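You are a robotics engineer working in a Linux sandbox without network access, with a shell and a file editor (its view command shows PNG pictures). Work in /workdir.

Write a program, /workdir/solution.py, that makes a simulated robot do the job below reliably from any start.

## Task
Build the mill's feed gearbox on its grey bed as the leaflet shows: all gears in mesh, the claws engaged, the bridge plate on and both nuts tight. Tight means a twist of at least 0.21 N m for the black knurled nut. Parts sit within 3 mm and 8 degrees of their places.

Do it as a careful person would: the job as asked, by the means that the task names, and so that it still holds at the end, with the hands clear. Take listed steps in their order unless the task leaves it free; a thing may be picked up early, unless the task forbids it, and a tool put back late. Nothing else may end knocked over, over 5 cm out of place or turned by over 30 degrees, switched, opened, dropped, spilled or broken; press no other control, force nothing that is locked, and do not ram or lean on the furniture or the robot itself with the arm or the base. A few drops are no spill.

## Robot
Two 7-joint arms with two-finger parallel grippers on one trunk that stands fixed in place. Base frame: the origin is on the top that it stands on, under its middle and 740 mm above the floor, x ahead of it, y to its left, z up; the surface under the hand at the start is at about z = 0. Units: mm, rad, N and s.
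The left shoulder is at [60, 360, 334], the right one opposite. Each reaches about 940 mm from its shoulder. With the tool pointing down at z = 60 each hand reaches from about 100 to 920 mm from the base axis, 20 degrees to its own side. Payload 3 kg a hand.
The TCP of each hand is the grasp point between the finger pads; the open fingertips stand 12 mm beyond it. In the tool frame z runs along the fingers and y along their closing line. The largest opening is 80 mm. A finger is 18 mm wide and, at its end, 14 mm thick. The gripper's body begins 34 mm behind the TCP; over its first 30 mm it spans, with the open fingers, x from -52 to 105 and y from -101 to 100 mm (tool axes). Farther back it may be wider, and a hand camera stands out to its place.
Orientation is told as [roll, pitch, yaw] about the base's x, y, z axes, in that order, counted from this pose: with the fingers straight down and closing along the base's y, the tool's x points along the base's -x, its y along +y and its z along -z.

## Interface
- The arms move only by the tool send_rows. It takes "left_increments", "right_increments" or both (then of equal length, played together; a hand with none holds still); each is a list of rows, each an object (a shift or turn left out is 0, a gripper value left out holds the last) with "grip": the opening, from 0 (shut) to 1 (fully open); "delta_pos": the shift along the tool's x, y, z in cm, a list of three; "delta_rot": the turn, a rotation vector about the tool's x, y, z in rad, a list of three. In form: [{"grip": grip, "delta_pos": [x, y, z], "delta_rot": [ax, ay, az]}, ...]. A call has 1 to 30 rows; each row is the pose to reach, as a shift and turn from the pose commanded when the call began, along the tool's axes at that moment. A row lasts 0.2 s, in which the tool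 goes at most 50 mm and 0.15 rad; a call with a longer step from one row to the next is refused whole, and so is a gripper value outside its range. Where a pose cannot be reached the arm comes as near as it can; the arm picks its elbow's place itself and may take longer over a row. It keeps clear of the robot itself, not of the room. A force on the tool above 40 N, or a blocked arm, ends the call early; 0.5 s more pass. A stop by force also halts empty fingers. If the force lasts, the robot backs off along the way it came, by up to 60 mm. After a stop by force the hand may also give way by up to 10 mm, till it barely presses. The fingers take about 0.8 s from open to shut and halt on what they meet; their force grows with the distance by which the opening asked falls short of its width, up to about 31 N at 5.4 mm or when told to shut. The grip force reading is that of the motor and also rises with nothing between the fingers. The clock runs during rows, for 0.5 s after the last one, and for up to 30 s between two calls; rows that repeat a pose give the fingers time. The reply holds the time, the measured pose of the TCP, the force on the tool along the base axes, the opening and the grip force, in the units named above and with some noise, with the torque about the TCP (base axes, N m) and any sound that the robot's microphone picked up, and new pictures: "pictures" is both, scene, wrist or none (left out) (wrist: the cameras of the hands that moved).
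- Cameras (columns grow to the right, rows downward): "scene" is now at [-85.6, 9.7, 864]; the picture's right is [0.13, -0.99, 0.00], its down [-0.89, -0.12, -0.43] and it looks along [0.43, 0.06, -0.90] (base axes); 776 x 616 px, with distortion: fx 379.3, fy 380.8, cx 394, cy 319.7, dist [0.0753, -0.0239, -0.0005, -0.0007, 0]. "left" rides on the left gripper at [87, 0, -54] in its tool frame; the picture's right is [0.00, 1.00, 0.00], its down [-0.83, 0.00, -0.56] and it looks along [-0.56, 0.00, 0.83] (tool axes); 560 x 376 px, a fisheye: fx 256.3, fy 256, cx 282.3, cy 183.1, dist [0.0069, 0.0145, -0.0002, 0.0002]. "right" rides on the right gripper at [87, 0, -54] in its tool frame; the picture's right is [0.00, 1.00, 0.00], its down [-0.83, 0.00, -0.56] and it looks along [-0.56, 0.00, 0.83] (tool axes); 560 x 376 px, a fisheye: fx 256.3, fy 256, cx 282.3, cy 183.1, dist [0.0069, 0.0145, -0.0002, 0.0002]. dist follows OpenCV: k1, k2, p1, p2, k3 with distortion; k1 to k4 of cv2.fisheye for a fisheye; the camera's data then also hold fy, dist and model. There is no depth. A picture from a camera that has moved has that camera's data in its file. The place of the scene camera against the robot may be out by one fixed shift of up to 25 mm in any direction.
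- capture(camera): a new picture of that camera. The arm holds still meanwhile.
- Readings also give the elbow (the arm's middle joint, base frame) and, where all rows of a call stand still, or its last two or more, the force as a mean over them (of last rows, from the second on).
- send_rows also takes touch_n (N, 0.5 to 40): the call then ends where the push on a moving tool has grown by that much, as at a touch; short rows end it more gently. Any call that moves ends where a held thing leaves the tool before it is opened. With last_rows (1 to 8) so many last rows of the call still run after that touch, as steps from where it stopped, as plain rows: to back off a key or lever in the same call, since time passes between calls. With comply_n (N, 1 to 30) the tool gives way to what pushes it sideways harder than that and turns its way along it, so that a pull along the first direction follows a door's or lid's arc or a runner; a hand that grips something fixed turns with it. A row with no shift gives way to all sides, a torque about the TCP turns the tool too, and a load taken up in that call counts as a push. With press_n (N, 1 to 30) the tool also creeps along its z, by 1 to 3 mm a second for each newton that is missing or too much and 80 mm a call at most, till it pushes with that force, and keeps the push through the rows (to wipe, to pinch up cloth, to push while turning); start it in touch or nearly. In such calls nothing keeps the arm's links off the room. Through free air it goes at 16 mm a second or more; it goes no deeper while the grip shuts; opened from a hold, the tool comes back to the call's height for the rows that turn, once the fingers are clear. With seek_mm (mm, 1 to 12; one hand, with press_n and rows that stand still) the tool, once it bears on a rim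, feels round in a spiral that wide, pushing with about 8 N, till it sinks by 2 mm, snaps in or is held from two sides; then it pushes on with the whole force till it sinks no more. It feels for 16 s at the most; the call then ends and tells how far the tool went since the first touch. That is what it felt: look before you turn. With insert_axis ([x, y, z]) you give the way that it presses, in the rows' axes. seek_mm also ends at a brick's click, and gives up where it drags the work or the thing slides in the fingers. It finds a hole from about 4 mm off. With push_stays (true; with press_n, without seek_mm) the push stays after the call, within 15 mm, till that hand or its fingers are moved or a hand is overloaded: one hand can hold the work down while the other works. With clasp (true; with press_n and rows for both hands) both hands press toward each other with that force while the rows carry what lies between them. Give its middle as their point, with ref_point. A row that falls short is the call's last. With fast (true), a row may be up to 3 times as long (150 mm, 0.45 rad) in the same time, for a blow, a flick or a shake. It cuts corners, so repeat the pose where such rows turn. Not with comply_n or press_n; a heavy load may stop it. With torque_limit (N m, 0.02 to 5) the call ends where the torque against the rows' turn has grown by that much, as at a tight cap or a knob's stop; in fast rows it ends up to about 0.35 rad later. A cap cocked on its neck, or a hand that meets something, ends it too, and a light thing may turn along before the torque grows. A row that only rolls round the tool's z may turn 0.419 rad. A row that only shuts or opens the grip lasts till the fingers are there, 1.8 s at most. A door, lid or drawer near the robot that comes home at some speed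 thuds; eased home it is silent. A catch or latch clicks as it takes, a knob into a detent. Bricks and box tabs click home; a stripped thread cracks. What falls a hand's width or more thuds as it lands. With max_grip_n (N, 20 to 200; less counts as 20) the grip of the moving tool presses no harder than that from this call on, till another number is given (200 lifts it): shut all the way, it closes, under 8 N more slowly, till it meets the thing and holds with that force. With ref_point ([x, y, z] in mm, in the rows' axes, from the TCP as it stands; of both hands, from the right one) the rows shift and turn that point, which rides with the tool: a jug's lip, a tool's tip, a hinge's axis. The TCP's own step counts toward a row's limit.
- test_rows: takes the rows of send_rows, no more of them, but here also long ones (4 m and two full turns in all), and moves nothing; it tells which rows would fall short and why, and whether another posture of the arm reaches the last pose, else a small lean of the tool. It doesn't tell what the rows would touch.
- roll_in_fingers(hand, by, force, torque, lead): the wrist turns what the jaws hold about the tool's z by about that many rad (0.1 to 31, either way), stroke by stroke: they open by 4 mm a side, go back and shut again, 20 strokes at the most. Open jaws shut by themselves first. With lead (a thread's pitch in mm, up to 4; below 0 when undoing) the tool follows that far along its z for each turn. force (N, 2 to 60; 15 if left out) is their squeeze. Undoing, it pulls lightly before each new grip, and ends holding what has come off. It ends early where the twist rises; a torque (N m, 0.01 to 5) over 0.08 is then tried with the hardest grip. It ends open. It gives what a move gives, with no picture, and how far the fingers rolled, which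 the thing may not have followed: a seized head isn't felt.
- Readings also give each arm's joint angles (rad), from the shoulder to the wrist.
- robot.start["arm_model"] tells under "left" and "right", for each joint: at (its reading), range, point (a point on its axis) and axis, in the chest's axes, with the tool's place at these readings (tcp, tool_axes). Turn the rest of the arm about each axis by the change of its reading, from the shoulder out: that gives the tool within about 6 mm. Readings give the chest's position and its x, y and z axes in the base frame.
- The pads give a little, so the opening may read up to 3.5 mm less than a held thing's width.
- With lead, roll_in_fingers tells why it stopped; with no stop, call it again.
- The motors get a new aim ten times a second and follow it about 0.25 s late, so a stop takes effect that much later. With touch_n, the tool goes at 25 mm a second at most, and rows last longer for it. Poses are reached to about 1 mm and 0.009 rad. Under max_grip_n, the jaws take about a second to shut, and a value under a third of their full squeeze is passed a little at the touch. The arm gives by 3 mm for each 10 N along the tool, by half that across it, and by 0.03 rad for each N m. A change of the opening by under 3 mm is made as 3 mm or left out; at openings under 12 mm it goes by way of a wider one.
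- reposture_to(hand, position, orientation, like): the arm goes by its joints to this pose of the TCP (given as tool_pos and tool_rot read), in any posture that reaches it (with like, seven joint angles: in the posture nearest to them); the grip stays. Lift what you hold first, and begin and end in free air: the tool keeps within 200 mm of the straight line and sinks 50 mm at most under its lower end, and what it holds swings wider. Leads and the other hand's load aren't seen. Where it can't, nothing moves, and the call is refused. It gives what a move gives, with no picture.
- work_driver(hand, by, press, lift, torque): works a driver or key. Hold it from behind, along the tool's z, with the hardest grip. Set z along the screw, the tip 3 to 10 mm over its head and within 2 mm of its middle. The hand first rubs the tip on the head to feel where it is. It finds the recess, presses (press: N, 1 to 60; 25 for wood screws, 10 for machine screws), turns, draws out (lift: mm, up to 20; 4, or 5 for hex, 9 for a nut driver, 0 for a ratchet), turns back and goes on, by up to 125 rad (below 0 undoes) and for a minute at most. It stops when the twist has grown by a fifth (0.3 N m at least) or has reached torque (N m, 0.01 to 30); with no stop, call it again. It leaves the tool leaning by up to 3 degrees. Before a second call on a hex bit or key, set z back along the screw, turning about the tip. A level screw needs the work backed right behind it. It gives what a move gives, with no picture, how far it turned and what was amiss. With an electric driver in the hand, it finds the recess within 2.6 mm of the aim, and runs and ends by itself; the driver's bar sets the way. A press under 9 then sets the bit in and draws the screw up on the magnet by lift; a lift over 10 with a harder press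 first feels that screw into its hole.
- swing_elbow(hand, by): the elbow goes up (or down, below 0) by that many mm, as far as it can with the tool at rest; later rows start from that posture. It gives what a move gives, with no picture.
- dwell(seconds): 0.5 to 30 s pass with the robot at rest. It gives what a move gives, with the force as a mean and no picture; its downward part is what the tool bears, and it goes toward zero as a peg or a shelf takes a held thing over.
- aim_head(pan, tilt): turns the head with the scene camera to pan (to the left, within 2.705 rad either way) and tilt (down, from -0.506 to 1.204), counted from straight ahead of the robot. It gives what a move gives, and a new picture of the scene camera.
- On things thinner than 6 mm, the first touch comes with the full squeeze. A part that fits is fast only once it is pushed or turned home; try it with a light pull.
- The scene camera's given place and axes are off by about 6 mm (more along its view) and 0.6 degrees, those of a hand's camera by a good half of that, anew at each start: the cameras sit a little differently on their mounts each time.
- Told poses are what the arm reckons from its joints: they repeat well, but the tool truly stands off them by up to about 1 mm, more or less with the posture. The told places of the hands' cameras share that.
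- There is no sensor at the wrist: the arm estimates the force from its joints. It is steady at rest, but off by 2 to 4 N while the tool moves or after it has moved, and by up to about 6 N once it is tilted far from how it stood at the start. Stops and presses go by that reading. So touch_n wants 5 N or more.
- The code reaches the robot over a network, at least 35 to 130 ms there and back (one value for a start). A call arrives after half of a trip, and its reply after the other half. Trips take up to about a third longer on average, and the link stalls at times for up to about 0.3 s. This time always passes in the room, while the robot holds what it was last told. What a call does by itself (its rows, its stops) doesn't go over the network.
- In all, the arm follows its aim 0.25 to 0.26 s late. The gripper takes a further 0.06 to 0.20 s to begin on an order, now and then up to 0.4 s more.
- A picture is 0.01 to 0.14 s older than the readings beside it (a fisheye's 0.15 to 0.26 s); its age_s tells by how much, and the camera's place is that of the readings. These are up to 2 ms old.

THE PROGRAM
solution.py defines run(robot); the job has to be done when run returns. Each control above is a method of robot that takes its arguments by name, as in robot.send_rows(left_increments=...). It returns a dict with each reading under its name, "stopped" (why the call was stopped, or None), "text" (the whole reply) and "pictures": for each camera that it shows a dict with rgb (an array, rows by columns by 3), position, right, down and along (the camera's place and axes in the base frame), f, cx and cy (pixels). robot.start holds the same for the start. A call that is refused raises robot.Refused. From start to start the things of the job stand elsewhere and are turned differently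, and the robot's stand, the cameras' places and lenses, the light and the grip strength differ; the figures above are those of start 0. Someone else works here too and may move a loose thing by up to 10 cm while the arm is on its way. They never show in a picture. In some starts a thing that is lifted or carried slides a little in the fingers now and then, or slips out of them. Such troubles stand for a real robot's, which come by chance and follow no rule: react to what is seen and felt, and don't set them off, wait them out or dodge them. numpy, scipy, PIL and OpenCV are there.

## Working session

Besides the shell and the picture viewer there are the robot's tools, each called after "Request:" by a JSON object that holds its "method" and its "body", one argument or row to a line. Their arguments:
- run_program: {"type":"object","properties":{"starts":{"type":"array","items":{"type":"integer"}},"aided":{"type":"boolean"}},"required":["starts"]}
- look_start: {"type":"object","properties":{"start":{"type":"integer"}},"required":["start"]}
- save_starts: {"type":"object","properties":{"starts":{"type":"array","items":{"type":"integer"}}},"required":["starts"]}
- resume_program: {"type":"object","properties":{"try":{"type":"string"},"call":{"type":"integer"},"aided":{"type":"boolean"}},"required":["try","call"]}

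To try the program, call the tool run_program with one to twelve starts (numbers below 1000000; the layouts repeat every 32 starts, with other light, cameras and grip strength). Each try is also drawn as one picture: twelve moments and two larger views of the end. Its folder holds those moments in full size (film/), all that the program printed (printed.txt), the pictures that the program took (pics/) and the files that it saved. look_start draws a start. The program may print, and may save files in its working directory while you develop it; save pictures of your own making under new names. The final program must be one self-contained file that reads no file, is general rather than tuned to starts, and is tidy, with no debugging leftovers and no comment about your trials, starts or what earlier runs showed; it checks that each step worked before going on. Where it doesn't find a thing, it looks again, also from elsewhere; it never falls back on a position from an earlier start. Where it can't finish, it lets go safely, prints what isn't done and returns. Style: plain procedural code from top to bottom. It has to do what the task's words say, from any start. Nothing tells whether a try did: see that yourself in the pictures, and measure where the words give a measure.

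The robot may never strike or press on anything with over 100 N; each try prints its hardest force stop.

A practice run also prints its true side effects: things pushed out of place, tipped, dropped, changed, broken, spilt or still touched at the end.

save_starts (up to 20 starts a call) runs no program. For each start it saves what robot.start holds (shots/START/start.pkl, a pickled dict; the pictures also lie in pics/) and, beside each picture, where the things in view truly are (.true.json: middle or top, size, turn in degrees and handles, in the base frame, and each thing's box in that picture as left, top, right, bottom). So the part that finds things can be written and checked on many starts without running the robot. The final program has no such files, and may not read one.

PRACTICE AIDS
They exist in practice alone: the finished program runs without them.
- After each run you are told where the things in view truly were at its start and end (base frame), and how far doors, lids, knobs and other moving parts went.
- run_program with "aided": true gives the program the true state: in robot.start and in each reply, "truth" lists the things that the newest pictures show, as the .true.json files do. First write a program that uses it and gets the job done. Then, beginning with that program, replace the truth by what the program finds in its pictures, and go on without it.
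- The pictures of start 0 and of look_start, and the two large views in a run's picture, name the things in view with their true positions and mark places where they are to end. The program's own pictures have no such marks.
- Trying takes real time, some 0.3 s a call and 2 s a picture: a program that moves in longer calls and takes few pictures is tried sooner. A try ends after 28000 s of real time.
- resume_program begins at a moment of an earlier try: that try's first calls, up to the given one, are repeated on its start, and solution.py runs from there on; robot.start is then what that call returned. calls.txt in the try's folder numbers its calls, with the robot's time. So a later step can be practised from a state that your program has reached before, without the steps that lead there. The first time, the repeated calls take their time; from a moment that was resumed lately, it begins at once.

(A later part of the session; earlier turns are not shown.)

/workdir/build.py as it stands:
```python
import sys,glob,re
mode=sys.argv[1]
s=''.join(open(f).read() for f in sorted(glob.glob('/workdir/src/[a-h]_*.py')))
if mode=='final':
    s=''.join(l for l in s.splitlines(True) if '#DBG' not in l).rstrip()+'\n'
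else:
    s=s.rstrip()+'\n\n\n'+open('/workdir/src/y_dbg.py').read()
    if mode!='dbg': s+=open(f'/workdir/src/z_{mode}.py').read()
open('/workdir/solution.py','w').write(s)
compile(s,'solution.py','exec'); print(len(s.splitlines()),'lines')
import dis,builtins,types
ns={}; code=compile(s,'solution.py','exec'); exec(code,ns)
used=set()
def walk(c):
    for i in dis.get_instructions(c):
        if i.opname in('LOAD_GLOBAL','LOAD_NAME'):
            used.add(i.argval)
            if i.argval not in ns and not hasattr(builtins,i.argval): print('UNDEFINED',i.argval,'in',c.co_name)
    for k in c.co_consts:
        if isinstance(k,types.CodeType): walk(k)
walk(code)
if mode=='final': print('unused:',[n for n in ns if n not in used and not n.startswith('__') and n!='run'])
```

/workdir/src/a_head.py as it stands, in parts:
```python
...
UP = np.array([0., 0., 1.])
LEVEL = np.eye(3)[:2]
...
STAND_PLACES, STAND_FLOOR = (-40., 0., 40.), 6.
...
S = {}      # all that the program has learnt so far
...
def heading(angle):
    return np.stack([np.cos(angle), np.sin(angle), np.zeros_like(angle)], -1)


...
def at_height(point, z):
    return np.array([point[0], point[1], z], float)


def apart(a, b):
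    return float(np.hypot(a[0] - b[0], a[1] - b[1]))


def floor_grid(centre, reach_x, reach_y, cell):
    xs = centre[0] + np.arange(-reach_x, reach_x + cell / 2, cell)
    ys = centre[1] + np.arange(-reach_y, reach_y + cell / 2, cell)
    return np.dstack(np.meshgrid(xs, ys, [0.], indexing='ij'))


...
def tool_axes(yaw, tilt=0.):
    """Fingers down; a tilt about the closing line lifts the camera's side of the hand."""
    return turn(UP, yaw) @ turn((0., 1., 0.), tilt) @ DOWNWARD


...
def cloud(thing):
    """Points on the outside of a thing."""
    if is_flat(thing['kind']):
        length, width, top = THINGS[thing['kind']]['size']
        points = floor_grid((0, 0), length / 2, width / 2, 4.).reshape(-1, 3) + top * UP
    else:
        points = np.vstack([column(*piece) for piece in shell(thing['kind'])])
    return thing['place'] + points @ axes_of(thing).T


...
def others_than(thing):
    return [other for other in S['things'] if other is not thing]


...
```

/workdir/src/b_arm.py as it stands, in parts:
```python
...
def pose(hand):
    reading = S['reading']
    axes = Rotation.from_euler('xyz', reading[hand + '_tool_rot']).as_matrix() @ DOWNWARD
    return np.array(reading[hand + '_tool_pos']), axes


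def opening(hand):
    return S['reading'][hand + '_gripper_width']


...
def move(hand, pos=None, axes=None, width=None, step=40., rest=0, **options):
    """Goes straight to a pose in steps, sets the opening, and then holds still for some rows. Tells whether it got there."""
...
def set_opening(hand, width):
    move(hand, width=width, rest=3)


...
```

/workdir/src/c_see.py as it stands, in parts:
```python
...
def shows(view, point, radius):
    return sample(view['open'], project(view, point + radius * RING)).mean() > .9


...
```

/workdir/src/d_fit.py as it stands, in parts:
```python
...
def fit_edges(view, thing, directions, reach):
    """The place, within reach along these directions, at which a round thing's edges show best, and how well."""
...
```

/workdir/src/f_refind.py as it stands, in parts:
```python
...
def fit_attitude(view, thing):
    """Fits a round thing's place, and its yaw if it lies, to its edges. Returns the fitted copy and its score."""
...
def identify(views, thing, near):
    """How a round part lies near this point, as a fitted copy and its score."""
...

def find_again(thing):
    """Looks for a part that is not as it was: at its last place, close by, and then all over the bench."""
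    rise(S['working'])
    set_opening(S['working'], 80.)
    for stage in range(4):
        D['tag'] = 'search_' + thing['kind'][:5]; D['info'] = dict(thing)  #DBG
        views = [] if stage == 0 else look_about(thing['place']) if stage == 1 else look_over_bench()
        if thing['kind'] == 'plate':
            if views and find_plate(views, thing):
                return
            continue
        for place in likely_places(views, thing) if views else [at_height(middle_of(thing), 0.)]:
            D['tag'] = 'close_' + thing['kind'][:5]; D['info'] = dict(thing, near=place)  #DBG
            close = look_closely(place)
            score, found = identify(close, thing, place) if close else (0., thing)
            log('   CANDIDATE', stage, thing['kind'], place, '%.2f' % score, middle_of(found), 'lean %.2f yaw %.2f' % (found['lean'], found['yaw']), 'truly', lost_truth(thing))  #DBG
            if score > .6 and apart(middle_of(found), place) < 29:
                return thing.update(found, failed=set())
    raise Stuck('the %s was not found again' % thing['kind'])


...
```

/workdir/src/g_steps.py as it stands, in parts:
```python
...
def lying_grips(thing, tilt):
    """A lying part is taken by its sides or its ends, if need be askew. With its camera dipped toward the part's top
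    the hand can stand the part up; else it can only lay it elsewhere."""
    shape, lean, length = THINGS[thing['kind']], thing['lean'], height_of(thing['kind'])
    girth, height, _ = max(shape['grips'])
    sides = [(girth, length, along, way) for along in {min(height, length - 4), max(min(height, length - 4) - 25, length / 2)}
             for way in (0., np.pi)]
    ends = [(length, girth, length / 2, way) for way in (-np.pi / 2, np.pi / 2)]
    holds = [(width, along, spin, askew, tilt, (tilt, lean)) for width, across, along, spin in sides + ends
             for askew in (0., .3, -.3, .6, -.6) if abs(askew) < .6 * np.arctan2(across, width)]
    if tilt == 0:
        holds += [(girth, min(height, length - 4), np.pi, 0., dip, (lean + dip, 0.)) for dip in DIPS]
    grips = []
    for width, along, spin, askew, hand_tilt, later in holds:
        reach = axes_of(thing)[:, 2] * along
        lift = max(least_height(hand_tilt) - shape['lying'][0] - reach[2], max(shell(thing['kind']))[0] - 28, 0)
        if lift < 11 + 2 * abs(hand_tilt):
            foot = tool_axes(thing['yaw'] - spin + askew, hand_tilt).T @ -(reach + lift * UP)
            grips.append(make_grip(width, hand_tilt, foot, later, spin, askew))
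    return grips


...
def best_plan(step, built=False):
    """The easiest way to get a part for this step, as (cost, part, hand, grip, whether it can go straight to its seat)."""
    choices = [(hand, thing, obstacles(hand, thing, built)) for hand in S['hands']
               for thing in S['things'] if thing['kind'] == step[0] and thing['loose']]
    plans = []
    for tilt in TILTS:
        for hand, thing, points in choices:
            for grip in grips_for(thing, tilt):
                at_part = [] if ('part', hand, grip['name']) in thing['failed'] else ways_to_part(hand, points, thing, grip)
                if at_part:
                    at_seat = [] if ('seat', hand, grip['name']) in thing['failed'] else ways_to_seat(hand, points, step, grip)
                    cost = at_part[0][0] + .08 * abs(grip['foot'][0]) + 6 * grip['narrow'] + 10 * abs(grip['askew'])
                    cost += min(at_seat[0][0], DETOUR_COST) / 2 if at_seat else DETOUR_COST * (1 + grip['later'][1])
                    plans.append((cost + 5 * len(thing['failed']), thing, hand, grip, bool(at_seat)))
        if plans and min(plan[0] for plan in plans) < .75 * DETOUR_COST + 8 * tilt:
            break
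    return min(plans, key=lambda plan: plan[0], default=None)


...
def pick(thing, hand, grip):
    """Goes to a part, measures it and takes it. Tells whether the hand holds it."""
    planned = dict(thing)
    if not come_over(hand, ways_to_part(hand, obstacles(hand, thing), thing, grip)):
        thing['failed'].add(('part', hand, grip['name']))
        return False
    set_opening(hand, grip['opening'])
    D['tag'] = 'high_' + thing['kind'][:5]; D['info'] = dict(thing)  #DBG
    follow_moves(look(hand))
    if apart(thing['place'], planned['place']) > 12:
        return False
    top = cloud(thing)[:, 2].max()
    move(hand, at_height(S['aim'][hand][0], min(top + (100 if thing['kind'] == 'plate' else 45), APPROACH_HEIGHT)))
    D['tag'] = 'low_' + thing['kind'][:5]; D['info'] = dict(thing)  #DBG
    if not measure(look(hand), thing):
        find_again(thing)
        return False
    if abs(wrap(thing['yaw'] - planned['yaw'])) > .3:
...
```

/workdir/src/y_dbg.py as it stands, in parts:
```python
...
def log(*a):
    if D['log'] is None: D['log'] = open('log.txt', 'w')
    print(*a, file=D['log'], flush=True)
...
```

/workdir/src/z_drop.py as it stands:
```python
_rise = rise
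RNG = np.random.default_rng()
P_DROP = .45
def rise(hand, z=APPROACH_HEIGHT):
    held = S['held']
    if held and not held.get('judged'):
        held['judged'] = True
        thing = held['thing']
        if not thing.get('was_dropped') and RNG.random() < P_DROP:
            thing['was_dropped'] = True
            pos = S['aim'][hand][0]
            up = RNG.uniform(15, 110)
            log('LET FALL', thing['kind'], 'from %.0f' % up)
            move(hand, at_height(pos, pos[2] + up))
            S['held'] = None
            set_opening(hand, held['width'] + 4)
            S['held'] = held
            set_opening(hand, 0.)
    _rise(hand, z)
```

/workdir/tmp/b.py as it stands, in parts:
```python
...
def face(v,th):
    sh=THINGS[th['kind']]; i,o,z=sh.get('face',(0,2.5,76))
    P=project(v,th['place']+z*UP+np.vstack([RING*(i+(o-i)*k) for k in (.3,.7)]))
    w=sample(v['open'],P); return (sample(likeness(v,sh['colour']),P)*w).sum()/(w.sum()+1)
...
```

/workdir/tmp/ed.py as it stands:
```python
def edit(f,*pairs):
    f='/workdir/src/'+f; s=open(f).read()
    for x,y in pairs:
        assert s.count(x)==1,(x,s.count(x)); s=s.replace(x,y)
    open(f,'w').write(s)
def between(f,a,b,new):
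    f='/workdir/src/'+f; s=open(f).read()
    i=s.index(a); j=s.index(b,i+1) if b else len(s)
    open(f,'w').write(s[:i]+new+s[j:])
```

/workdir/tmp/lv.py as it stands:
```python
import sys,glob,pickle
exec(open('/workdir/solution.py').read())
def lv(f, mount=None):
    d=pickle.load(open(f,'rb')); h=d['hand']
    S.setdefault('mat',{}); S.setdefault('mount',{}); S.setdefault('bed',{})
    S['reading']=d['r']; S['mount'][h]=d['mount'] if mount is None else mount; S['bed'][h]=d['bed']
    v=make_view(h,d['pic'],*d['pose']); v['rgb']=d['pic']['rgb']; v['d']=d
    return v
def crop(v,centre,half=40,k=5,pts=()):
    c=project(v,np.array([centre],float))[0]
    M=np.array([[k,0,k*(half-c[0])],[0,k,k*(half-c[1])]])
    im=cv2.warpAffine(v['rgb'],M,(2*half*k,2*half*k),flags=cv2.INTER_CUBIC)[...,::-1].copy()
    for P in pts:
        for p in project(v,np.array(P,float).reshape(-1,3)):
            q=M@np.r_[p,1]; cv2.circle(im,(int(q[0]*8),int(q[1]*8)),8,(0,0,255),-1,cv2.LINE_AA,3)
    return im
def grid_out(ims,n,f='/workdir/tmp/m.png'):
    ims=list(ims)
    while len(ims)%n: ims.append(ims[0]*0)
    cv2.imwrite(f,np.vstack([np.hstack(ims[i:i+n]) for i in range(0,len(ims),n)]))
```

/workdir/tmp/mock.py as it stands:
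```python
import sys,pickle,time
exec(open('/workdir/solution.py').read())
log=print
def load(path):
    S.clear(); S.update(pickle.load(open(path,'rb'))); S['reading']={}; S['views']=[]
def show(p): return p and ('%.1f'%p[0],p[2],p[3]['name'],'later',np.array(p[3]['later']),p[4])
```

```bash
cd /workdir && cat > tmp/g.sh <<'E'
for d in "$@"; do echo == $d; grep -E "LET FALL|DROPPED|CANDIDATE|FAILED|MOVED|put down|refused|ON PIN|turned|STOP|SOUND|SLID|PLATE|lean [1-9].* cost" $d/log.txt | grep -v "it sank and bears" | sed 's/; the commanded pose.*//; s/stopped in row [0-9]* ([a-z]* hand)://; s/1\.5707963267948966/1.57/; s/3\.141592653589793/3.14/; s/  */ /g' | cut -c1-170 | head -${N:-40}; done
E
bash tmp/g.sh runs/034_start7{3,4}; grep -A8 "DROPPED axle" runs/034_start73/log.txt | cut -c1-200; ls runs/034_start73 | grep -E "close|search" | head -40 | tr '\n' ' '
```

```text
== runs/034_start73
LET FALL axle from 103
DROPPED axle [206.72 203.66 108.3 ] 164.3 None
 CANDIDATE 0 axle [206.72 203.66 0. ] 0.23 [196.22 205.86 58. ] lean 0.00 yaw 0.00 truly [([205.0, 205.0, 44.0], 5)]
 CANDIDATE 1 axle [153. 240.63 0. ] 0.05 [173.4 203.13 38. ] lean 0.00 yaw 0.00 truly [([205.0, 205.0, 44.0], 5)]
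 CANDIDATE 1 axle [615. 246.63 0. ] 0.06 [576.7 271.03 5. ] lean 1.57 yaw 1.11 truly [([205.0, 205.0, 44.0], 5)]
 CANDIDATE 1 axle [258. 546.63 0. ] -0.25 [271. 546.53 38. ] lean 0.00 yaw 0.00 truly [([205.0, 205.0, 44.0], 5)]
 CANDIDATE 2 axle [267. -86.37 0. ] 0.04 [294.4 -78.77 25. ] lean 1.57 yaw 0.00 truly [([205.0, 205.0, 44.0], 5)]
 CANDIDATE 2 axle [264. 186.63 0. ] 0.40 [239.7 213.83 15. ] lean 1.57 yaw 1.31 truly [([205.0, 205.0, 44.0], 5)]
 CANDIDATE 2 axle [168. 219.63 0. ] 0.18 [190.4 221.13 5. ] lean 1.57 yaw 1.31 truly [([205.0, 205.0, 44.0], 5)]
 CANDIDATE 3 axle [267. -86.37 0. ] 0.01 [293.1 -78.17 25. ] lean 1.57 yaw 0.00 truly [([205.0, 205.0, 44.0], 5)]
 CANDIDATE 3 axle [264. 186.63 0. ] 0.39 [240.4 214.23 15. ] lean 1.57 yaw 1.35 truly [([205.0, 205.0, 44.0], 5)]
 CANDIDATE 3 axle [168. 219.63 0. ] 0.18 [190.2 221.83 5. ] lean 1.57 yaw 1.31 truly [([205.0, 205.0, 44.0], 5)]
== runs/034_start74
LET FALL axle from 28
DROPPED axle [235.58 140.14 34. ] 160.7 None
 CANDIDATE 0 axle [235.58 140.14 0. ] 0.21 [216.68 123.74 25. ] lean 1.57 yaw 3.04 truly [([235.0, 141.0, 44.0], 0)]
 CANDIDATE 1 axle [267. 86.53 0. ] 0.33 [238. 116.23 5. ] lean 1.57 yaw 2.70 truly [([235.0, 141.0, 44.0], 0)]
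 CANDIDATE 1 axle [237. 146.53 0. ] 0.02 [216.5 123.63 25. ] lean 1.57 yaw 3.04 truly [([235.0, 141.0, 44.0], 0)]
 CANDIDATE 1 axle [ 561. -255.47 0. ] 0.26 [ 579.2 -239.77 5. ] lean 1.57 yaw 0.00 truly [([235.0, 141.0, 44.0], 0)]
 CANDIDATE 2 axle [ 267. -186.47 0. ] 0.27 [ 280.1 -218.57 5. ] lean 1.57 yaw 1.99 truly [([235.0, 141.0, 44.0], 0)]
 CANDIDATE 2 axle [267. 86.53 0. ] 0.35 [237.6 116.13 5. ] lean 1.57 yaw 2.70 truly [([235.0, 141.0, 44.0], 0)]
 CANDIDATE 2 axle [273. 239.53 0. ] 0.11 [246.9 216.73 5. ] lean 1.57 yaw 1.13 truly [([235.0, 141.0, 44.0], 0)]
 CANDIDATE 3 axle [ 267. -186.47 0. ] 0.12 [ 283. -196.67 15. ] lean 1.57 yaw 2.09 truly [([235.0, 141.0, 44.0], 0)]
 CANDIDATE 3 axle [267. 86.53 0. ] 0.34 [237.8 116.13 5. ] lean 1.57 yaw 2.70 truly [([235.0, 141.0, 44.0], 0)]
 CANDIDATE 3 axle [273. 239.53 0. ] 0.12 [246.8 216.73 5. ] lean 1.57 yaw 1.13 truly [([235.0, 141.0, 44.0], 0)]
DROPPED axle [206.72 203.66 108.3 ] 164.3 None
      try lean 0.00 yaw 0.00 floor 20 [196.22 205.86  58.  ] filled 0.20 [0.39 0.52] [0.07 0.16] spread 5.5 => 0.23
      try lean 1.57 yaw 1.31 floor 20 [240.42 205.96  25.  ] filled 0.16 [0.54 0.38] [0.22 0.06] spread 7.4 => 0.19
   CANDIDATE 0 axle [206.72 203.66   0.  ] 0.23 [196.22 205.86  58.  ] lean 0.00 yaw 0.00 truly [([205.0, 205.0, 44.0], 5)]
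   test_rows right [211.11 220.53 260.  ] row 1 (row 1: the arm would meet the other arm; short by 68.0 mm and 0.105 rad; no clear posture reaches the l
   test_rows right [  2.85 237.18 260.  ] row 1 (row 1: the arm would meet the other arm; short by 286.0 mm and 0.454 rad; no clear posture reaches the 
      try lean 0.00 yaw 0.00 floor 0 [173.4  203.13  38.  ] filled 0.04 [0.32 0.35] [0.02 0.04] spread 1.1 => 0.05
      try lean 1.57 yaw 1.31 floor 0 [187.9  231.23   5.  ] filled 0.06 [0.43 0.31] [0.11 0.01] spread 12.2 => -0.06
   CANDIDATE 1 axle [153.   240.63   0.  ] 0.05 [173.4  203.13  38.  ] lean 0.00 yaw 0.00 truly [([205.0, 205.0, 44.0], 5)]
v032_close_axle.pkl v033_close_axle.pkl v034_search_axle.pkl v035_close_axle.pkl v036_close_axle.pkl v037_close_axle.pkl v038_close_axle.pkl v039_close_axle.pkl v040_close_axle.pkl v041_search_axle.pkl v042_search_axle.pkl v043_search_axle.pkl v044_search_axle.pkl v045_search_axle.pkl v046_search_axle.pkl v047_search_axle.pkl v048_search_axle.pkl v049_search_axle.pkl v050_search_axle.pkl v051_search_axle.pkl v052_search_axle.pkl v053_search_axle.pkl v054_close_axle.pkl v055_close_axle.pkl v056_close_axle.pkl v057_close_axle.pkl v058_close_axle.pkl v059_close_axle.pkl v060_search_axle.pkl v061_search_axle.pkl v062_search_axle.pkl v063_search_axle.pkl v064_search_axle.pkl v065_search_axle.pkl v066_search_axle.pkl v067_search_axle.pkl v068_search_axle.pkl v069_search_axle.pkl v070_search_axle.pkl v071_search_axle.pkl 
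```

```bash
cd /workdir && cat > tmp/v1.py <<'E'
exec(open('/workdir/tmp/lv.py').read())
ims=[]
for f,c in (('034_start73/v032_close_axle',(205,205,44)),('034_start73/v033_close_axle',(205,205,44)),('034_start73/v031_low_axle',(205,205,44))):
    v=lv('runs/%s.pkl'%f); ims.append(crop(v,c,70,3))
for f in sorted(glob.glob('runs/034_start74/v*close_axle.pkl'))[:2]+sorted(glob.glob('runs/034_start74/v*low_axle.pkl'))[:1]:
    v=lv(f); ims.append(crop(v,(235,141,44),70,3))
grid_out(ims,3)
E
python3 tmp/v1.py
```

```text
(no output)
```

View /workdir/tmp/m.png

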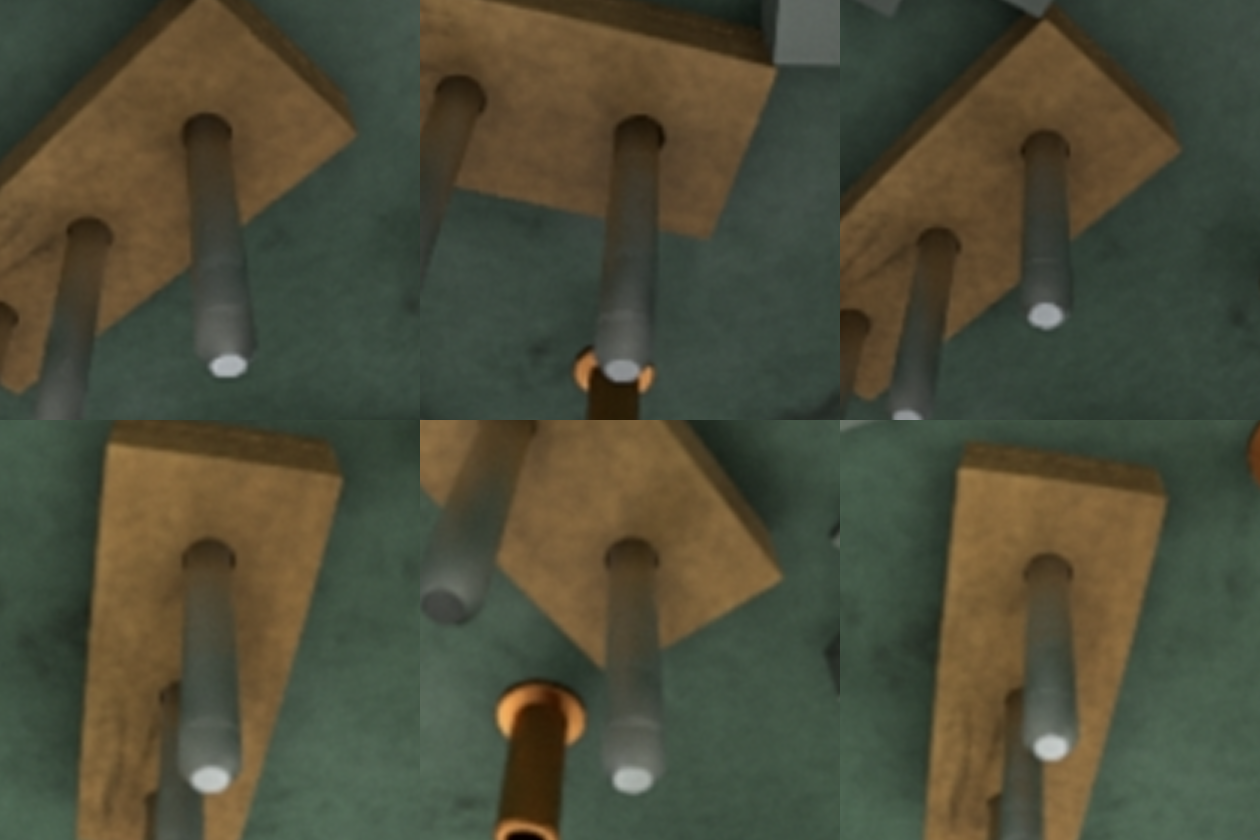

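```bash
cd /workdir && cat > tmp/v1.py <<'E'
exec(open('/workdir/tmp/lv.py').read())
def sc(v,p):
    pl,s=fit_edges(v,dict(kind='axle',place=np.array(p,float),yaw=0.,lean=0.),LEVEL,6.); return np.r_[pl[:2]-p[:2],s]
for f,c in (('034_start73/v032_close_axle',(207,204,6)),('034_start73/v033_close_axle',(207,204,6)),('034_start73/v031_low_axle',(207,204,6))):
    print(f,sc(lv('runs/%s.pkl'%f),c))
for f in sorted(glob.glob('runs/034_start74/v*close_axle.pkl'))[:2]: print(f,sc(lv(f),(235,141,6)))
pres=[];absent=[]
for d in glob.glob('runs/03[23]_start*')+['runs/034_start72']:
    gone=[]
    for f in sorted(glob.glob(d+'/v*low_axle.pkl')):
        v=lv(f); p=v['d']['info']['place']
        pres.append(sc(v,p)[2])
        absent+=[sc(v,g)[2] for g in gone if shows(v,g+40*UP,10)]
        gone.append(p)
print(np.sort(pres)); print(np.sort(absent))
E
python3 tmp/v1.py
```

```text
034_start73/v032_close_axle [-5.3  2.5  0.6]
034_start73/v033_close_axle [-5.9   1.4   0.61]
034_start73/v031_low_axle [-0.2  -0.2   0.73]
runs/034_start74/v032_close_axle.pkl [ 0.2  -0.5   0.73]
runs/034_start74/v033_close_axle.pkl [ 0.6  -0.1   0.62]
[0.54 0.56 0.57 0.58 0.61 0.65 0.65 0.66 0.66 0.66 0.66 0.67 0.67 0.68 0.68 0.69 0.74 0.74 0.76 0.77 0.77 0.77 0.77 0.77 0.77 0.78 0.79 0.8  0.81 0.91]
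[0.18 0.18 0.2  0.2  0.21 0.21 0.21 0.23 0.34 0.35 0.35 0.36 0.36 0.37 0.37 0.39 0.42 0.42 0.42 0.42]
```

```bash
cd /workdir && cat > tmp/e1.py <<'E'
exec(open('/workdir/tmp/ed.py').read())
edit('a_head.py',
("""        points = floor_grid((0, 0), length / 2, width / 2, 4.).reshape(-1, 3) + top * UP
""","""        face = floor_grid((0, 0), length / 2, width / 2, 4.)
        edge = np.vstack([face[0], face[-1], face[:, 0], face[:, -1]])
        points = np.vstack([face.reshape(-1, 3) + top * UP] + [edge + z * UP for z in np.arange(0., top, 5.)])
"""),
("""    xs = centre[0] + np.arange(-reach_x, reach_x + cell / 2, cell)
    ys = centre[1] + np.arange(-reach_y, reach_y + cell / 2, cell)
""","""    xs, ys = (centre[axis] + np.linspace(-reach, reach, round(2 * reach / cell) + 1) for axis, reach in enumerate((reach_x, reach_y)))
"""))
edit('g_steps.py',
("""            foot = tool_axes(thing['yaw'] - spin + askew, hand_tilt).T @ -(reach + lift * UP)
""","""            yaw = thing['yaw'] - spin + askew
            back = abs(np.sin(spin)) * (12 * np.sin(hand_tilt) + 9 * np.cos(hand_tilt) - 8)
            foot = tool_axes(yaw, hand_tilt).T @ -(reach + lift * UP + back * heading(yaw))
"""),
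("cost + 5 * len(thing['failed']), thing","cost + sum(5 + 10 * (name[1] == grip['spin']) for _, _, name in thing['failed']), thing"),
("""        set_opening(hand, grip['opening'])
    rise(hand)
    return bool(S['held'])
""","""        empty = opening(hand) < 3
        set_opening(hand, grip['opening'])
        if empty:
            find_again(thing)
    rise(hand)
    return bool(S['held'])
"""))
edit('f_refind.py',
("""def find_again(thing):
""","""def find_in_stand(views, axle):
    \"\"\"Tells whether the axle stands in one of the stand's holes, as it may after a fall.\"\"\"
    stand = next(thing for thing in S['things'] if thing['kind'] == 'stand')
    for along in STAND_PLACES:
        trial = dict(axle, place=at_height(stand['place'] + along * heading(stand['yaw']), STAND_FLOOR), lean=0., failed=set())
        if all(other['kind'] != 'axle' or apart(other['place'], trial['place']) > 15 for other in others_than(axle)):
            log('   IN STAND', along, [round(fit_attitude(view, trial)[1], 2) for view in views])  #DBG
            if all(fit_attitude(view, trial)[1] > .48 for view in views):
                axle.update(trial)
                return True
    return False


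def find_again(thing):
"""),
("""            score, found = identify(close, thing, place) if close else (0., thing)
""","""            if close and thing['kind'] == 'axle' and find_in_stand(close, thing):
                return
            score, found = identify(close, thing, place) if close else (0., thing)
"""))
E
python3 tmp/e1.py; grep -n "floor_grid(" src/[a-h]_*.py | cut -c1-150
```

```text
src/a_head.py:154:def floor_grid(centre, reach_x, reach_y, cell):
src/a_head.py:208:        face = floor_grid((0, 0), length / 2, width / 2, 4.)
src/c_see.py:86:    radius = np.linalg.norm(floor_grid((0, 0), reach, reach, cell), axis=2)
src/c_see.py:98:    around = floor_grid((0, 0), reach, reach, cell)
src/e_survey.py:19:    grid = floor_grid((300, 0), 300, 900, 3.)
src/e_survey.py:118:    grid = floor_grid((290, S['bed'][hand][1]), 290, KIT_REACH + 60, 2.)
src/e_survey.py:133:    grid = floor_grid((480, S['bed'][S['hands'][0]][1]), 256, KIT_REACH + 200, cell)
src/f_refind.py:17:        others, grid = [other for other in others_than(thing) if other['kind'] != 'axle'], floor_grid(thing['place'], 130, 130, 2.)
src/f_refind.py:95:    shape, shifts = THINGS[thing['kind']], floor_grid((0, 0), 30, 30, 2.).reshape(-1, 3)
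src/f_refind.py:119:    grid = floor_grid((270, S['bed'][S['working']][1]), 420, KIT_REACH + 340, 3.)
src/f_refind.py:128:    radius = np.linalg.norm(floor_grid((0, 0), 51, 51, 3.), axis=2)
src/f_refind.py:166:    score, place, yaw = best_spot(views, 'plate', floor_grid(plate['place'], 260, 260, 2.), others_than(plate))
src/g_steps.py:187:    places = floor_grid((400, S['bed'][hand][1]), 160, 420, 20.).reshape(-1, 3)
```

```bash
cd /workdir && cat > tmp/e1.py <<'E'
exec(open('/workdir/tmp/ed.py').read())
edit('z_drop.py',("""            S['held'] = None
""","""            if up > 25 and (thing['kind'] == 'axle' or RNG.random() < .3):
                move(hand, S['aim'][hand][0] + 12 * heading(RNG.uniform(0, 7)))
            S['held'] = None
"""))
E
python3 tmp/e1.py; python3 build.py drop; python3 tmp/cov.py 100 1 | tail -12
```

```text
1610 lines
033_start67 pillar [ 539. -242.    0.] yaw 0.71 lean 1.57 [(141, 'plate'), (194, 'nut')]
032_start69 spacer [ 545. -271.    0.] yaw -3.04 lean 1.57 [(195, 'plate'), (199, 'cream gear')]
033_start33 axle [117. 210.   0.] yaw 1.86 lean 1.57 [(10, 'stand'), (106, 'nut')]
032_start68 spacer [ 387. -462.    0.] yaw 0.77 lean 1.57 [(177, 'brass gear'), (263, 'lugs')]
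032_start70 axle [235. 211.   0.] yaw -0.01 lean 1.57 [(1, 'lugs'), (4, 'stand')]
032_start70 nut [554.  42.   0.] yaw -1.81 lean 1.57 [(228, 'bed'), (234, 'steel gear')]
032_start71 bush [496. 133.   0.] yaw 1.69 lean 1.67 [(130, 'plate'), (131, 'pillar')]
033_start33 black gear [623.  32.   0.] yaw -1.81 lean 1.81 [(169, 'nut'), (174, 'pillar')]
[(('axle', 'direct'), 1), (('axle', 'none'), 2), (('axle', 'relay'), 17), (('black gear', 'direct'), 5), (('black gear', 'none'), 1), (('black gear', 'relay'), 7), (('bush', 'direct'), 9), (('bush', 'none'), 1), (('bush', 'relay'), 17), (('nut', 'none'), 1), (('nut', 'relay'), 4), (('nut', 'stand'), 7), (('nut', 'tip'), 6), (('pillar', 'direct'), 4), (('pillar', 'none'), 1), (('pillar', 'relay'), 7), (('spacer', 'none'), 2), (('spacer', 'relay'), 6), (('spacer', 'stand'), 2)]
none 8 of 100 116.88367295265198
```

Request:
{"method": "run_program", "body": {
  "starts": [75,76,77],
  "aided": true
}}

```text
start 75: the program ran to its end; ended at 579 s after 390 calls; force stops 3, the hardest at 43 N; side effects: none; picture: runs/035_start75/film.png
truly, at the start (base frame, mm): steel axle middle [233.0, 348.0, 44.0], turned -93.0 degrees; steel axle middle [231.0, 308.0, 44.0], turned -93.0 degrees; flanged bush middle [176.0, 72.0, 24.0], turned 40.0 degrees; steel axle middle [229.0, 268.0, 44.0], turned -93.0 degrees; black gear middle [402.0, -66.0, 21.0], turned -20.0 degrees; steel gear middle [315.0, -170.0, 12.0], turned 32.0 degrees; short spacer middle [211.0, -161.0, 12.0], turned -38.0 degrees; cream gear middle [461.0, -216.0, 9.0], turned -66.0 degrees; blue pillar middle [311.0, 308.0, 24.0], turned -9.0 degrees; blue pillar middle [321.0, -45.0, 24.0], turned 158.0 degrees; bridge plate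 middle [375.0, 117.0, 5.0], turned -98.0 degrees; black knurled nut middle [297.0, 247.0, 9.0], turned -130.0 degrees; black knurled nut middle [439.0, 138.0, 9.0], turned 88.0 degrees; gearbox leaflet middle [587.0, 173.0, 133.0], turned -96.0 degrees; red handwheel middle [402.0, -440.0, 34.0], turned -90.0 degrees; axle stand middle [231.0, 308.0, 10.0], turned -93.0 degrees
truly, at the end (base frame, mm): steel axle middle [233.0, 348.0, 44.0], turned -93.0 degrees; flanged bush middle [36.0, 154.0, 24.0], turned -89.0 degrees; steel axle middle [245.0, 306.0, 58.0], turned -93.0 degrees; flanged bush middle [176.0, 72.0, 24.0], turned 40.0 degrees; steel axle middle [267.0, 110.0, 43.0], turned -138.0 degrees; flanged bush middle [117.0, 170.0, 24.0], turned 167.0 degrees; black gear middle [402.0, -66.0, 21.0], turned -20.0 degrees; steel gear middle [315.0, -170.0, 12.0], turned 32.0 degrees; brass gear middle [140.0, -157.0, 12.0], turned -172.0 degrees; short spacer middle [211.0, -161.0, 12.0], turned -38.0 degrees; cream gear middle [461.0, -216.0, 9.0], turned -66.0 degrees; blue pillar middle [311.0, 308.0, 24.0], turned -9.0 degrees; blue pillar middle [321.0, -45.0, 24.0], turned 158.0 degrees; bridge plate middle [375.0, 117.0, 5.0], turned -98.0 degrees; black knurled nut middle [297.0, 247.0, 9.0], turned -130.0 degrees; black knurled nut middle [439.0, 138.0, 9.0], turned 88.0 degrees
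Stopped: the axle was not found again. Not done: axle, axle, bush, bush, bush, black gear, steel gear, spacer, brass gear, cream gear, pillar, pillar, plate, nut, nut.

start 76: the program ran to its end; ended at 435 s after 353 calls; force stops 0; side effects: none; picture: runs/035_start76/film.png
truly, at the start (base frame, mm): steel axle middle [263.0, 579.0, 44.0], turned -104.0 degrees; flanged bush middle [94.0, 543.0, 24.0], turned -107.0 degrees; steel axle middle [253.0, 540.0, 44.0], turned -104.0 degrees; flanged bush middle [458.0, 340.0, 24.0], turned 85.0 degrees; steel axle middle [244.0, 501.0, 44.0], turned -104.0 degrees; flanged bush middle [348.0, 641.0, 24.0], turned 150.0 degrees; black gear middle [397.0, -76.0, 21.0], turned -34.0 degrees; steel gear middle [276.0, 10.0, 12.0], turned 14.0 degrees; short spacer middle [184.0, 289.0, 12.0], turned 140.0 degrees; cream gear middle [388.0, 18.0, 9.0], turned 17.0 degrees; blue pillar middle [215.0, 377.0, 24.0], turned 112.0 degrees; blue pillar middle [341.0, 460.0, 24.0], turned 9.0 degrees; bridge plate middle [392.0, 287.0, 5.0], turned 91.0 degrees; black knurled nut middle [432.0, 484.0, 9.0], turned -70.0 degrees; black knurled nut middle [177.0, 59.0, 9.0], turned 3.0 degrees; gearbox leaflet middle [607.0, 188.0, 133.0], turned -91.0 degrees
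truly, at the end (base frame, mm): steel axle middle [259.0, 591.0, 58.0], turned -104.0 degrees; flanged bush middle [94.0, 543.0, 24.0], turned -107.0 degrees; steel axle middle [253.0, 540.0, 44.0], turned -104.0 degrees; flanged bush middle [458.0, 340.0, 24.0], turned 85.0 degrees; steel axle middle [244.0, 501.0, 44.0], turned -104.0 degrees; flanged bush middle [348.0, 641.0, 24.0], turned 150.0 degrees; black gear middle [397.0, -76.0, 21.0], turned -34.0 degrees; cream gear middle [388.0, 18.0, 9.0], turned 17.0 degrees; blue pillar middle [215.0, 377.0, 24.0], turned 112.0 degrees; blue pillar middle [341.0, 460.0, 24.0], turned 9.0 degrees; bridge plate middle [392.0, 287.0, 5.0], turned 91.0 degrees; black knurled nut middle [432.0, 484.0, 9.0], turned -70.0 degrees; axle stand middle [253.0, 540.0, 10.0], turned -104.0 degrees; handwheel leaflet middle [631.0, -430.0, 133.0], turned -90.0 degrees; bridge clamp middle [237.0, 930.0, 10.0], turned -94.0 degrees; thick washer middle [302.0, 928.0, 3.0], turned -90.0 degrees
Stopped: the axle was not found again. Not done: axle, axle, axle, bush, bush, bush, black gear, steel gear, spacer, brass gear, cream gear, pillar, pillar, plate, nut, nut.

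start 77: the program ran to its end; ended at 1915 s after 1148 calls; force stops 1, the hardest at 40 N; side effects: none; picture: runs/035_start77/film.png
truly, at the start (base frame, mm): steel axle middle [127.0, 25.0, 44.0], turned -89.0 degrees; flanged bush middle [124.0, 151.0, 24.0], turned 63.0 degrees; steel axle middle [128.0, -15.0, 44.0], turned -89.0 degrees; flanged bush middle [162.0, 101.0, 24.0], turned 50.0 degrees; steel axle middle [129.0, -55.0, 44.0], turned -89.0 degrees; flanged bush middle [178.0, 178.0, 24.0], turned 109.0 degrees; black gear middle [346.0, -308.0, 21.0], turned 125.0 degrees; steel gear middle [208.0, -398.0, 12.0], turned -99.0 degrees; brass gear middle [473.0, -487.0, 12.0], turned 62.0 degrees; short spacer middle [464.0, -124.0, 12.0], turned 50.0 degrees; cream gear middle [457.0, -353.0, 9.0], turned 153.0 degrees; blue pillar middle [238.0, -5.0, 24.0], turned 109.0 degrees; blue pillar middle [335.0, 31.0, 24.0], turned 177.0 degrees; bridge plate middle [398.0, -59.0, 5.0], turned -89.0 degrees; black knurled nut middle [389.0, 192.0, 9.0], turned -47.0 degrees; black knurled nut middle [139.0, -133.0, 9.0], turned -87.0 degrees
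truly, at the end (base frame, mm): flanged bush middle [267.0, -195.0, 44.0], turned 122.0 degrees; flanged bush middle [267.0, -90.0, 44.0], turned 63.0 degrees; steel axle middle [267.0, -90.0, 43.0], turned -119.0 degrees; black gear middle [267.0, -89.0, 45.0], turned -163.0 degrees; steel gear middle [267.0, -143.0, 36.0], turned -14.0 degrees; brass gear middle [266.0, -142.0, 54.0], turned 109.0 degrees; short spacer middle [267.0, -195.0, 36.0], turned -25.0 degrees; cream gear middle [267.0, -195.0, 56.0], turned -129.0 degrees; blue pillar middle [267.0, -257.0, 44.0], turned -160.0 degrees; blue pillar middle [267.0, -42.0, 44.0], turned -178.0 degrees; bridge plate middle [267.0, -150.0, 72.0], turned -90.0 degrees; black knurled nut middle [267.0, -42.0, 86.0], turned -44.0 degrees; black knurled nut middle [267.0, -257.0, 86.0], turned -114.0 degrees; gearbox leaflet middle [653.0, -67.0, 133.0], turned -90.0 degrees; axle stand middle [128.0, -14.0, 10.0], turned -89.0 degrees; black collar middle [242.0, -690.0, 6.0], turned -90.0 degrees
The gearbox is built.
```

```bash
cd /workdir; N=8 bash tmp/g.sh runs/035_start76;  N=22 bash tmp/g.sh runs/035_start75; N=70 bash tmp/g.sh runs/035_start77
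```

```text
== runs/035_start76
LET FALL axle from 84
DROPPED axle [258.76 590.81 90. ] 172.9 None
 CANDIDATE 0 axle [258.76 590.81 0. ] 0.47 [259.06 590.71 58. ] lean 0.00 yaw 0.00 truly [([259.0, 591.0, 58.0], 0)]
 CANDIDATE 1 axle [267. 386.58 0. ] 0.27 [240.8 379.88 5. ] lean 1.57 yaw 0.00 truly [([259.0, 591.0, 58.0], 0)]
 CANDIDATE 1 axle [255. 587.58 0. ] 0.47 [259.7 590.48 58. ] lean 0.00 yaw 0.00 truly [([259.0, 591.0, 58.0], 0)]
 CANDIDATE 2 axle [267. 113.93 0. ] 0.04 [251.2 144.13 5. ] lean 1.57 yaw 2.01 truly [([259.0, 591.0, 58.0], 0)]
 CANDIDATE 2 axle [255. 578.93 0. ] 0.40 [259. 590.53 58. ] lean 0.00 yaw 0.00 truly [([259.0, 591.0, 58.0], 0)]
 CANDIDATE 2 axle [219. 623.93 0. ] -0.10 [228.8 587.73 38. ] lean 0.00 yaw 0.00 truly [([259.0, 591.0, 58.0], 1)]
== runs/035_start75
LET FALL axle from 102
DROPPED axle [242.4 306.22 107.2 ] 203.6 None
 CANDIDATE 0 axle [242.4 306.22 0. ] 0.58 [244.4 306.32 58. ] lean 0.00 yaw 0.00 truly [([245.0, 306.0, 58.0], 0)]
 CANDIDATE 1 axle [267. 186.58 0. ] 0.10 [267.5 157.28 48. ] lean 0.00 yaw 0.00 truly [([245.0, 306.0, 58.0], 0)]
 STOP reposture_to stopped (left hand): the force on the tool passed its limit at 43 N (the readings are from after the stop)
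 STOP reposture_to stopped (left hand): the force on the tool passed its limit at 40 N (the readings are from after the stop)
 STOP reposture_to stopped (left hand): the force on the tool passed its limit at 40 N (the readings are from after the stop)
 CANDIDATE 1 axle [663. 462.58 0. ] -0.06 [634.4 469.18 38. ] lean 0.00 yaw 0.00 truly [([245.0, 306.0, 58.0], 0)]
 CANDIDATE 1 axle [ 81. 144.58 0. ] -0.00 [ 51.7 165.78 5. ] lean 1.57 yaw 0.28 truly [([245.0, 306.0, 58.0], 0)]
 CANDIDATE 2 axle [267. -86.33 0. ] 0.12 [ 245.7 -113.33 5. ] lean 1.57 yaw 0.87 truly []
 refused right [ 133.1 -783.4 260.1] [237.47 34.07 260. ] [-1.35 -0.26 -0.05 2.55 -0.01 0.84 0.01] [ 1.27 -0.25 -0.12 2.55 -0.04 0.84 -0.6 ] it found no way there; nothin
 CANDIDATE 2 axle [264. 186.67 0. ] 0.15 [280.2 214.77 15. ] lean 1.57 yaw 1.09 truly [([245.0, 306.0, 58.0], 0)]
 CANDIDATE 2 axle [219. 351.67 0. ] 0.25 [246.9 317.37 25. ] lean 1.57 yaw 1.83 truly [([245.0, 306.0, 58.0], 0)]
 CANDIDATE 3 axle [267. -86.33 0. ] 0.12 [ 245.2 -112.53 5. ] lean 1.57 yaw 0.83 truly []
 CANDIDATE 3 axle [264. 186.67 0. ] -0.02 [258.9 195.67 38. ] lean 0.00 yaw 0.00 truly [([245.0, 306.0, 58.0], 0)]
 CANDIDATE 3 axle [219. 351.67 0. ] 0.25 [247.5 317.27 25. ] lean 1.57 yaw 1.83 truly [([245.0, 306.0, 58.0], 0)]
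== runs/035_start77
LET FALL axle from 92
DROPPED axle [132.44 36.44 97. ] 205.7 None
 CANDIDATE 0 axle [132.44 36.44 0. ] 0.31 [149.34 74.04 5. ] lean 1.57 yaw 2.17 truly [([138.0, 91.0, 5.0], 90)]
 CANDIDATE 1 axle [132. 103.1 0. ] 0.98 [137.1 91.3 5. ] lean 1.57 yaw 2.17 truly [([138.0, 91.0, 5.0], 90)]
('axle', -52.5, 5.0) right (0.0, 0.0, 0.0, 24.0, 63) [158.67 60.02 5. ] lean 1.57 cost 78.6 False t 296.7
 put down axle [319.99 118.22 5. ] yaw 1.84 lean 1.57 cost 2.2 z 5.0
 CANDIDATE 0 axle [309.83 154.84 0. ] 1.03 [310.13 154.34 5. ] lean 1.57 yaw 1.83 truly [([311.0, 155.0, 5.0], 90)]
('axle', -52.5, 5.0) right (-0.42, 3.14, 0.0, 24.0, -53) [319.96 117.63 5. ] lean 1.57 cost 13.8 True t 349.9
 MOVED bush err 35.8
 STOP send_rows the held thing left the tool
DROPPED axle [319.41 117.9 130.77] 371.2 the held thing left the tool
 CANDIDATE 0 axle [319.41 117.9 0. ] 0.65 [310.41 157.9 5. ] lean 1.57 yaw 1.79 truly [([310.0, 162.0, 5.0], 90)]
 CANDIDATE 1 axle [306. 172.34 0. ] 1.07 [309.9 161.74 5. ] lean 1.57 yaw 1.79 truly [([310.0, 162.0, 5.0], 90)]
('axle', -52.5, 5.0) right (-0.42, 3.14, 0.0, 24.0, -53) [318.26 124.68 5. ] lean 1.57 cost 13.9 True t 416.0
 MOVED bush err 1.9
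LET FALL bush from 53
DROPPED bush [148.86 243.7 53.1 ] 564.3 None
 CANDIDATE 0 bush [148.86 243.7 0. ] 1.42 [147.46 244.2 23.5 ] lean 0.00 yaw 0.00 truly [([148.0, 244.0, 24.0], 0)]
 PICK FAILED [-0.09 0.52 89.93] None 29.7
 refused right [ 486.7 -413.5 260.1] [343.96 -37.28 260. ] [-0.84 0.33 0.69 1.93 0.03 1.77 0.31] [-0.1 -0.71 1.17 2.96 -0.03 -0.1 -2.2 ] it found no way there; nothing mo
 STOP reposture_to stopped (right hand): the arm was blocked (hand on something outside)
 refused right [ 489.8 -365.1 260.3] [343.27 -36.68 260. ] [-0.21 0.28 0.18 1.91 0.03 1.81 0.1 ] [-0.26 -0.38 1.36 2.45 -0.51 1.09 -1. ] it found no way there; nothing mo
 put down steel gear [499.65 137.45 0. ] yaw 0.00 lean 0.00 cost 7.6 z 0.0
 PICK FAILED [-0.55 0.65 13.8 ] None 40.5
 PICK FAILED [ 1.95 -0.15 13.4 ] None 40.9
 STOP send_rows the force on the tool passed its limit at 40 N (the readings are from after the stop)
LET FALL steel gear from 90
DROPPED steel gear [507.33 129.75 88.54] 903.2 None
 CANDIDATE 0 steel gear [507.33 129.75 0. ] 1.03 [505.43 129.95 11.5 ] lean 0.00 yaw 0.00 truly [([506.0, 129.0, 12.0], 0)]
LET FALL spacer from 92
DROPPED spacer [ 464.19 -123.84 92. ] 973.3 None
 CANDIDATE 0 spacer [ 464.19 -123.84 0. ] 0.90 [ 464.59 -134.74 11.5 ] lean 0.00 yaw 0.00 truly [([465.0, -134.0, 12.0], 0)]
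LET FALL brass gear from 39
DROPPED brass gear [ 471.26 -487.42 38.7 ] 1071.7 None
 CANDIDATE 0 brass gear [ 471.26 -487.42 0. ] 1.28 [ 471.86 -487.92 12. ] lean 0.00 yaw 0.00 truly [([472.0, -487.0, 12.0], 0)]
 STOP reposture_to stopped (right hand): the held thing left the tool
DROPPED brass gear [ 465.22 -404.26 180.6 ] 1109.1 stopped (right hand): the held thing left the tool
 CANDIDATE 0 brass gear [ 465.22 -404.26 0. ] 1.30 [ 467.52 -409.56 12. ] lean 0.00 yaw 0.00 truly [([469.0, -410.0, 12.0], 0)]
 STOP send_rows the held thing left the tool
DROPPED plate [399.75 -59.15 138.1 ] 1287.3 the held thing left the tool
 PLATE 0.844529390335083 [393.75 -57.15 0. ] 1.55 [([393.0, -59.0, 5.0], 0)]
LET FALL nut from 74
DROPPED nut [398.77 200.24 74.2 ] 1352.3 None
 CANDIDATE 0 nut [398.77 200.24 0. ] 1.18 [398.87 199.94 8.5 ] lean 0.00 yaw 0.00 truly [([398.0, 200.0, 9.0], 0)]
 turned 46.3 2
 turned 38.2 2
```

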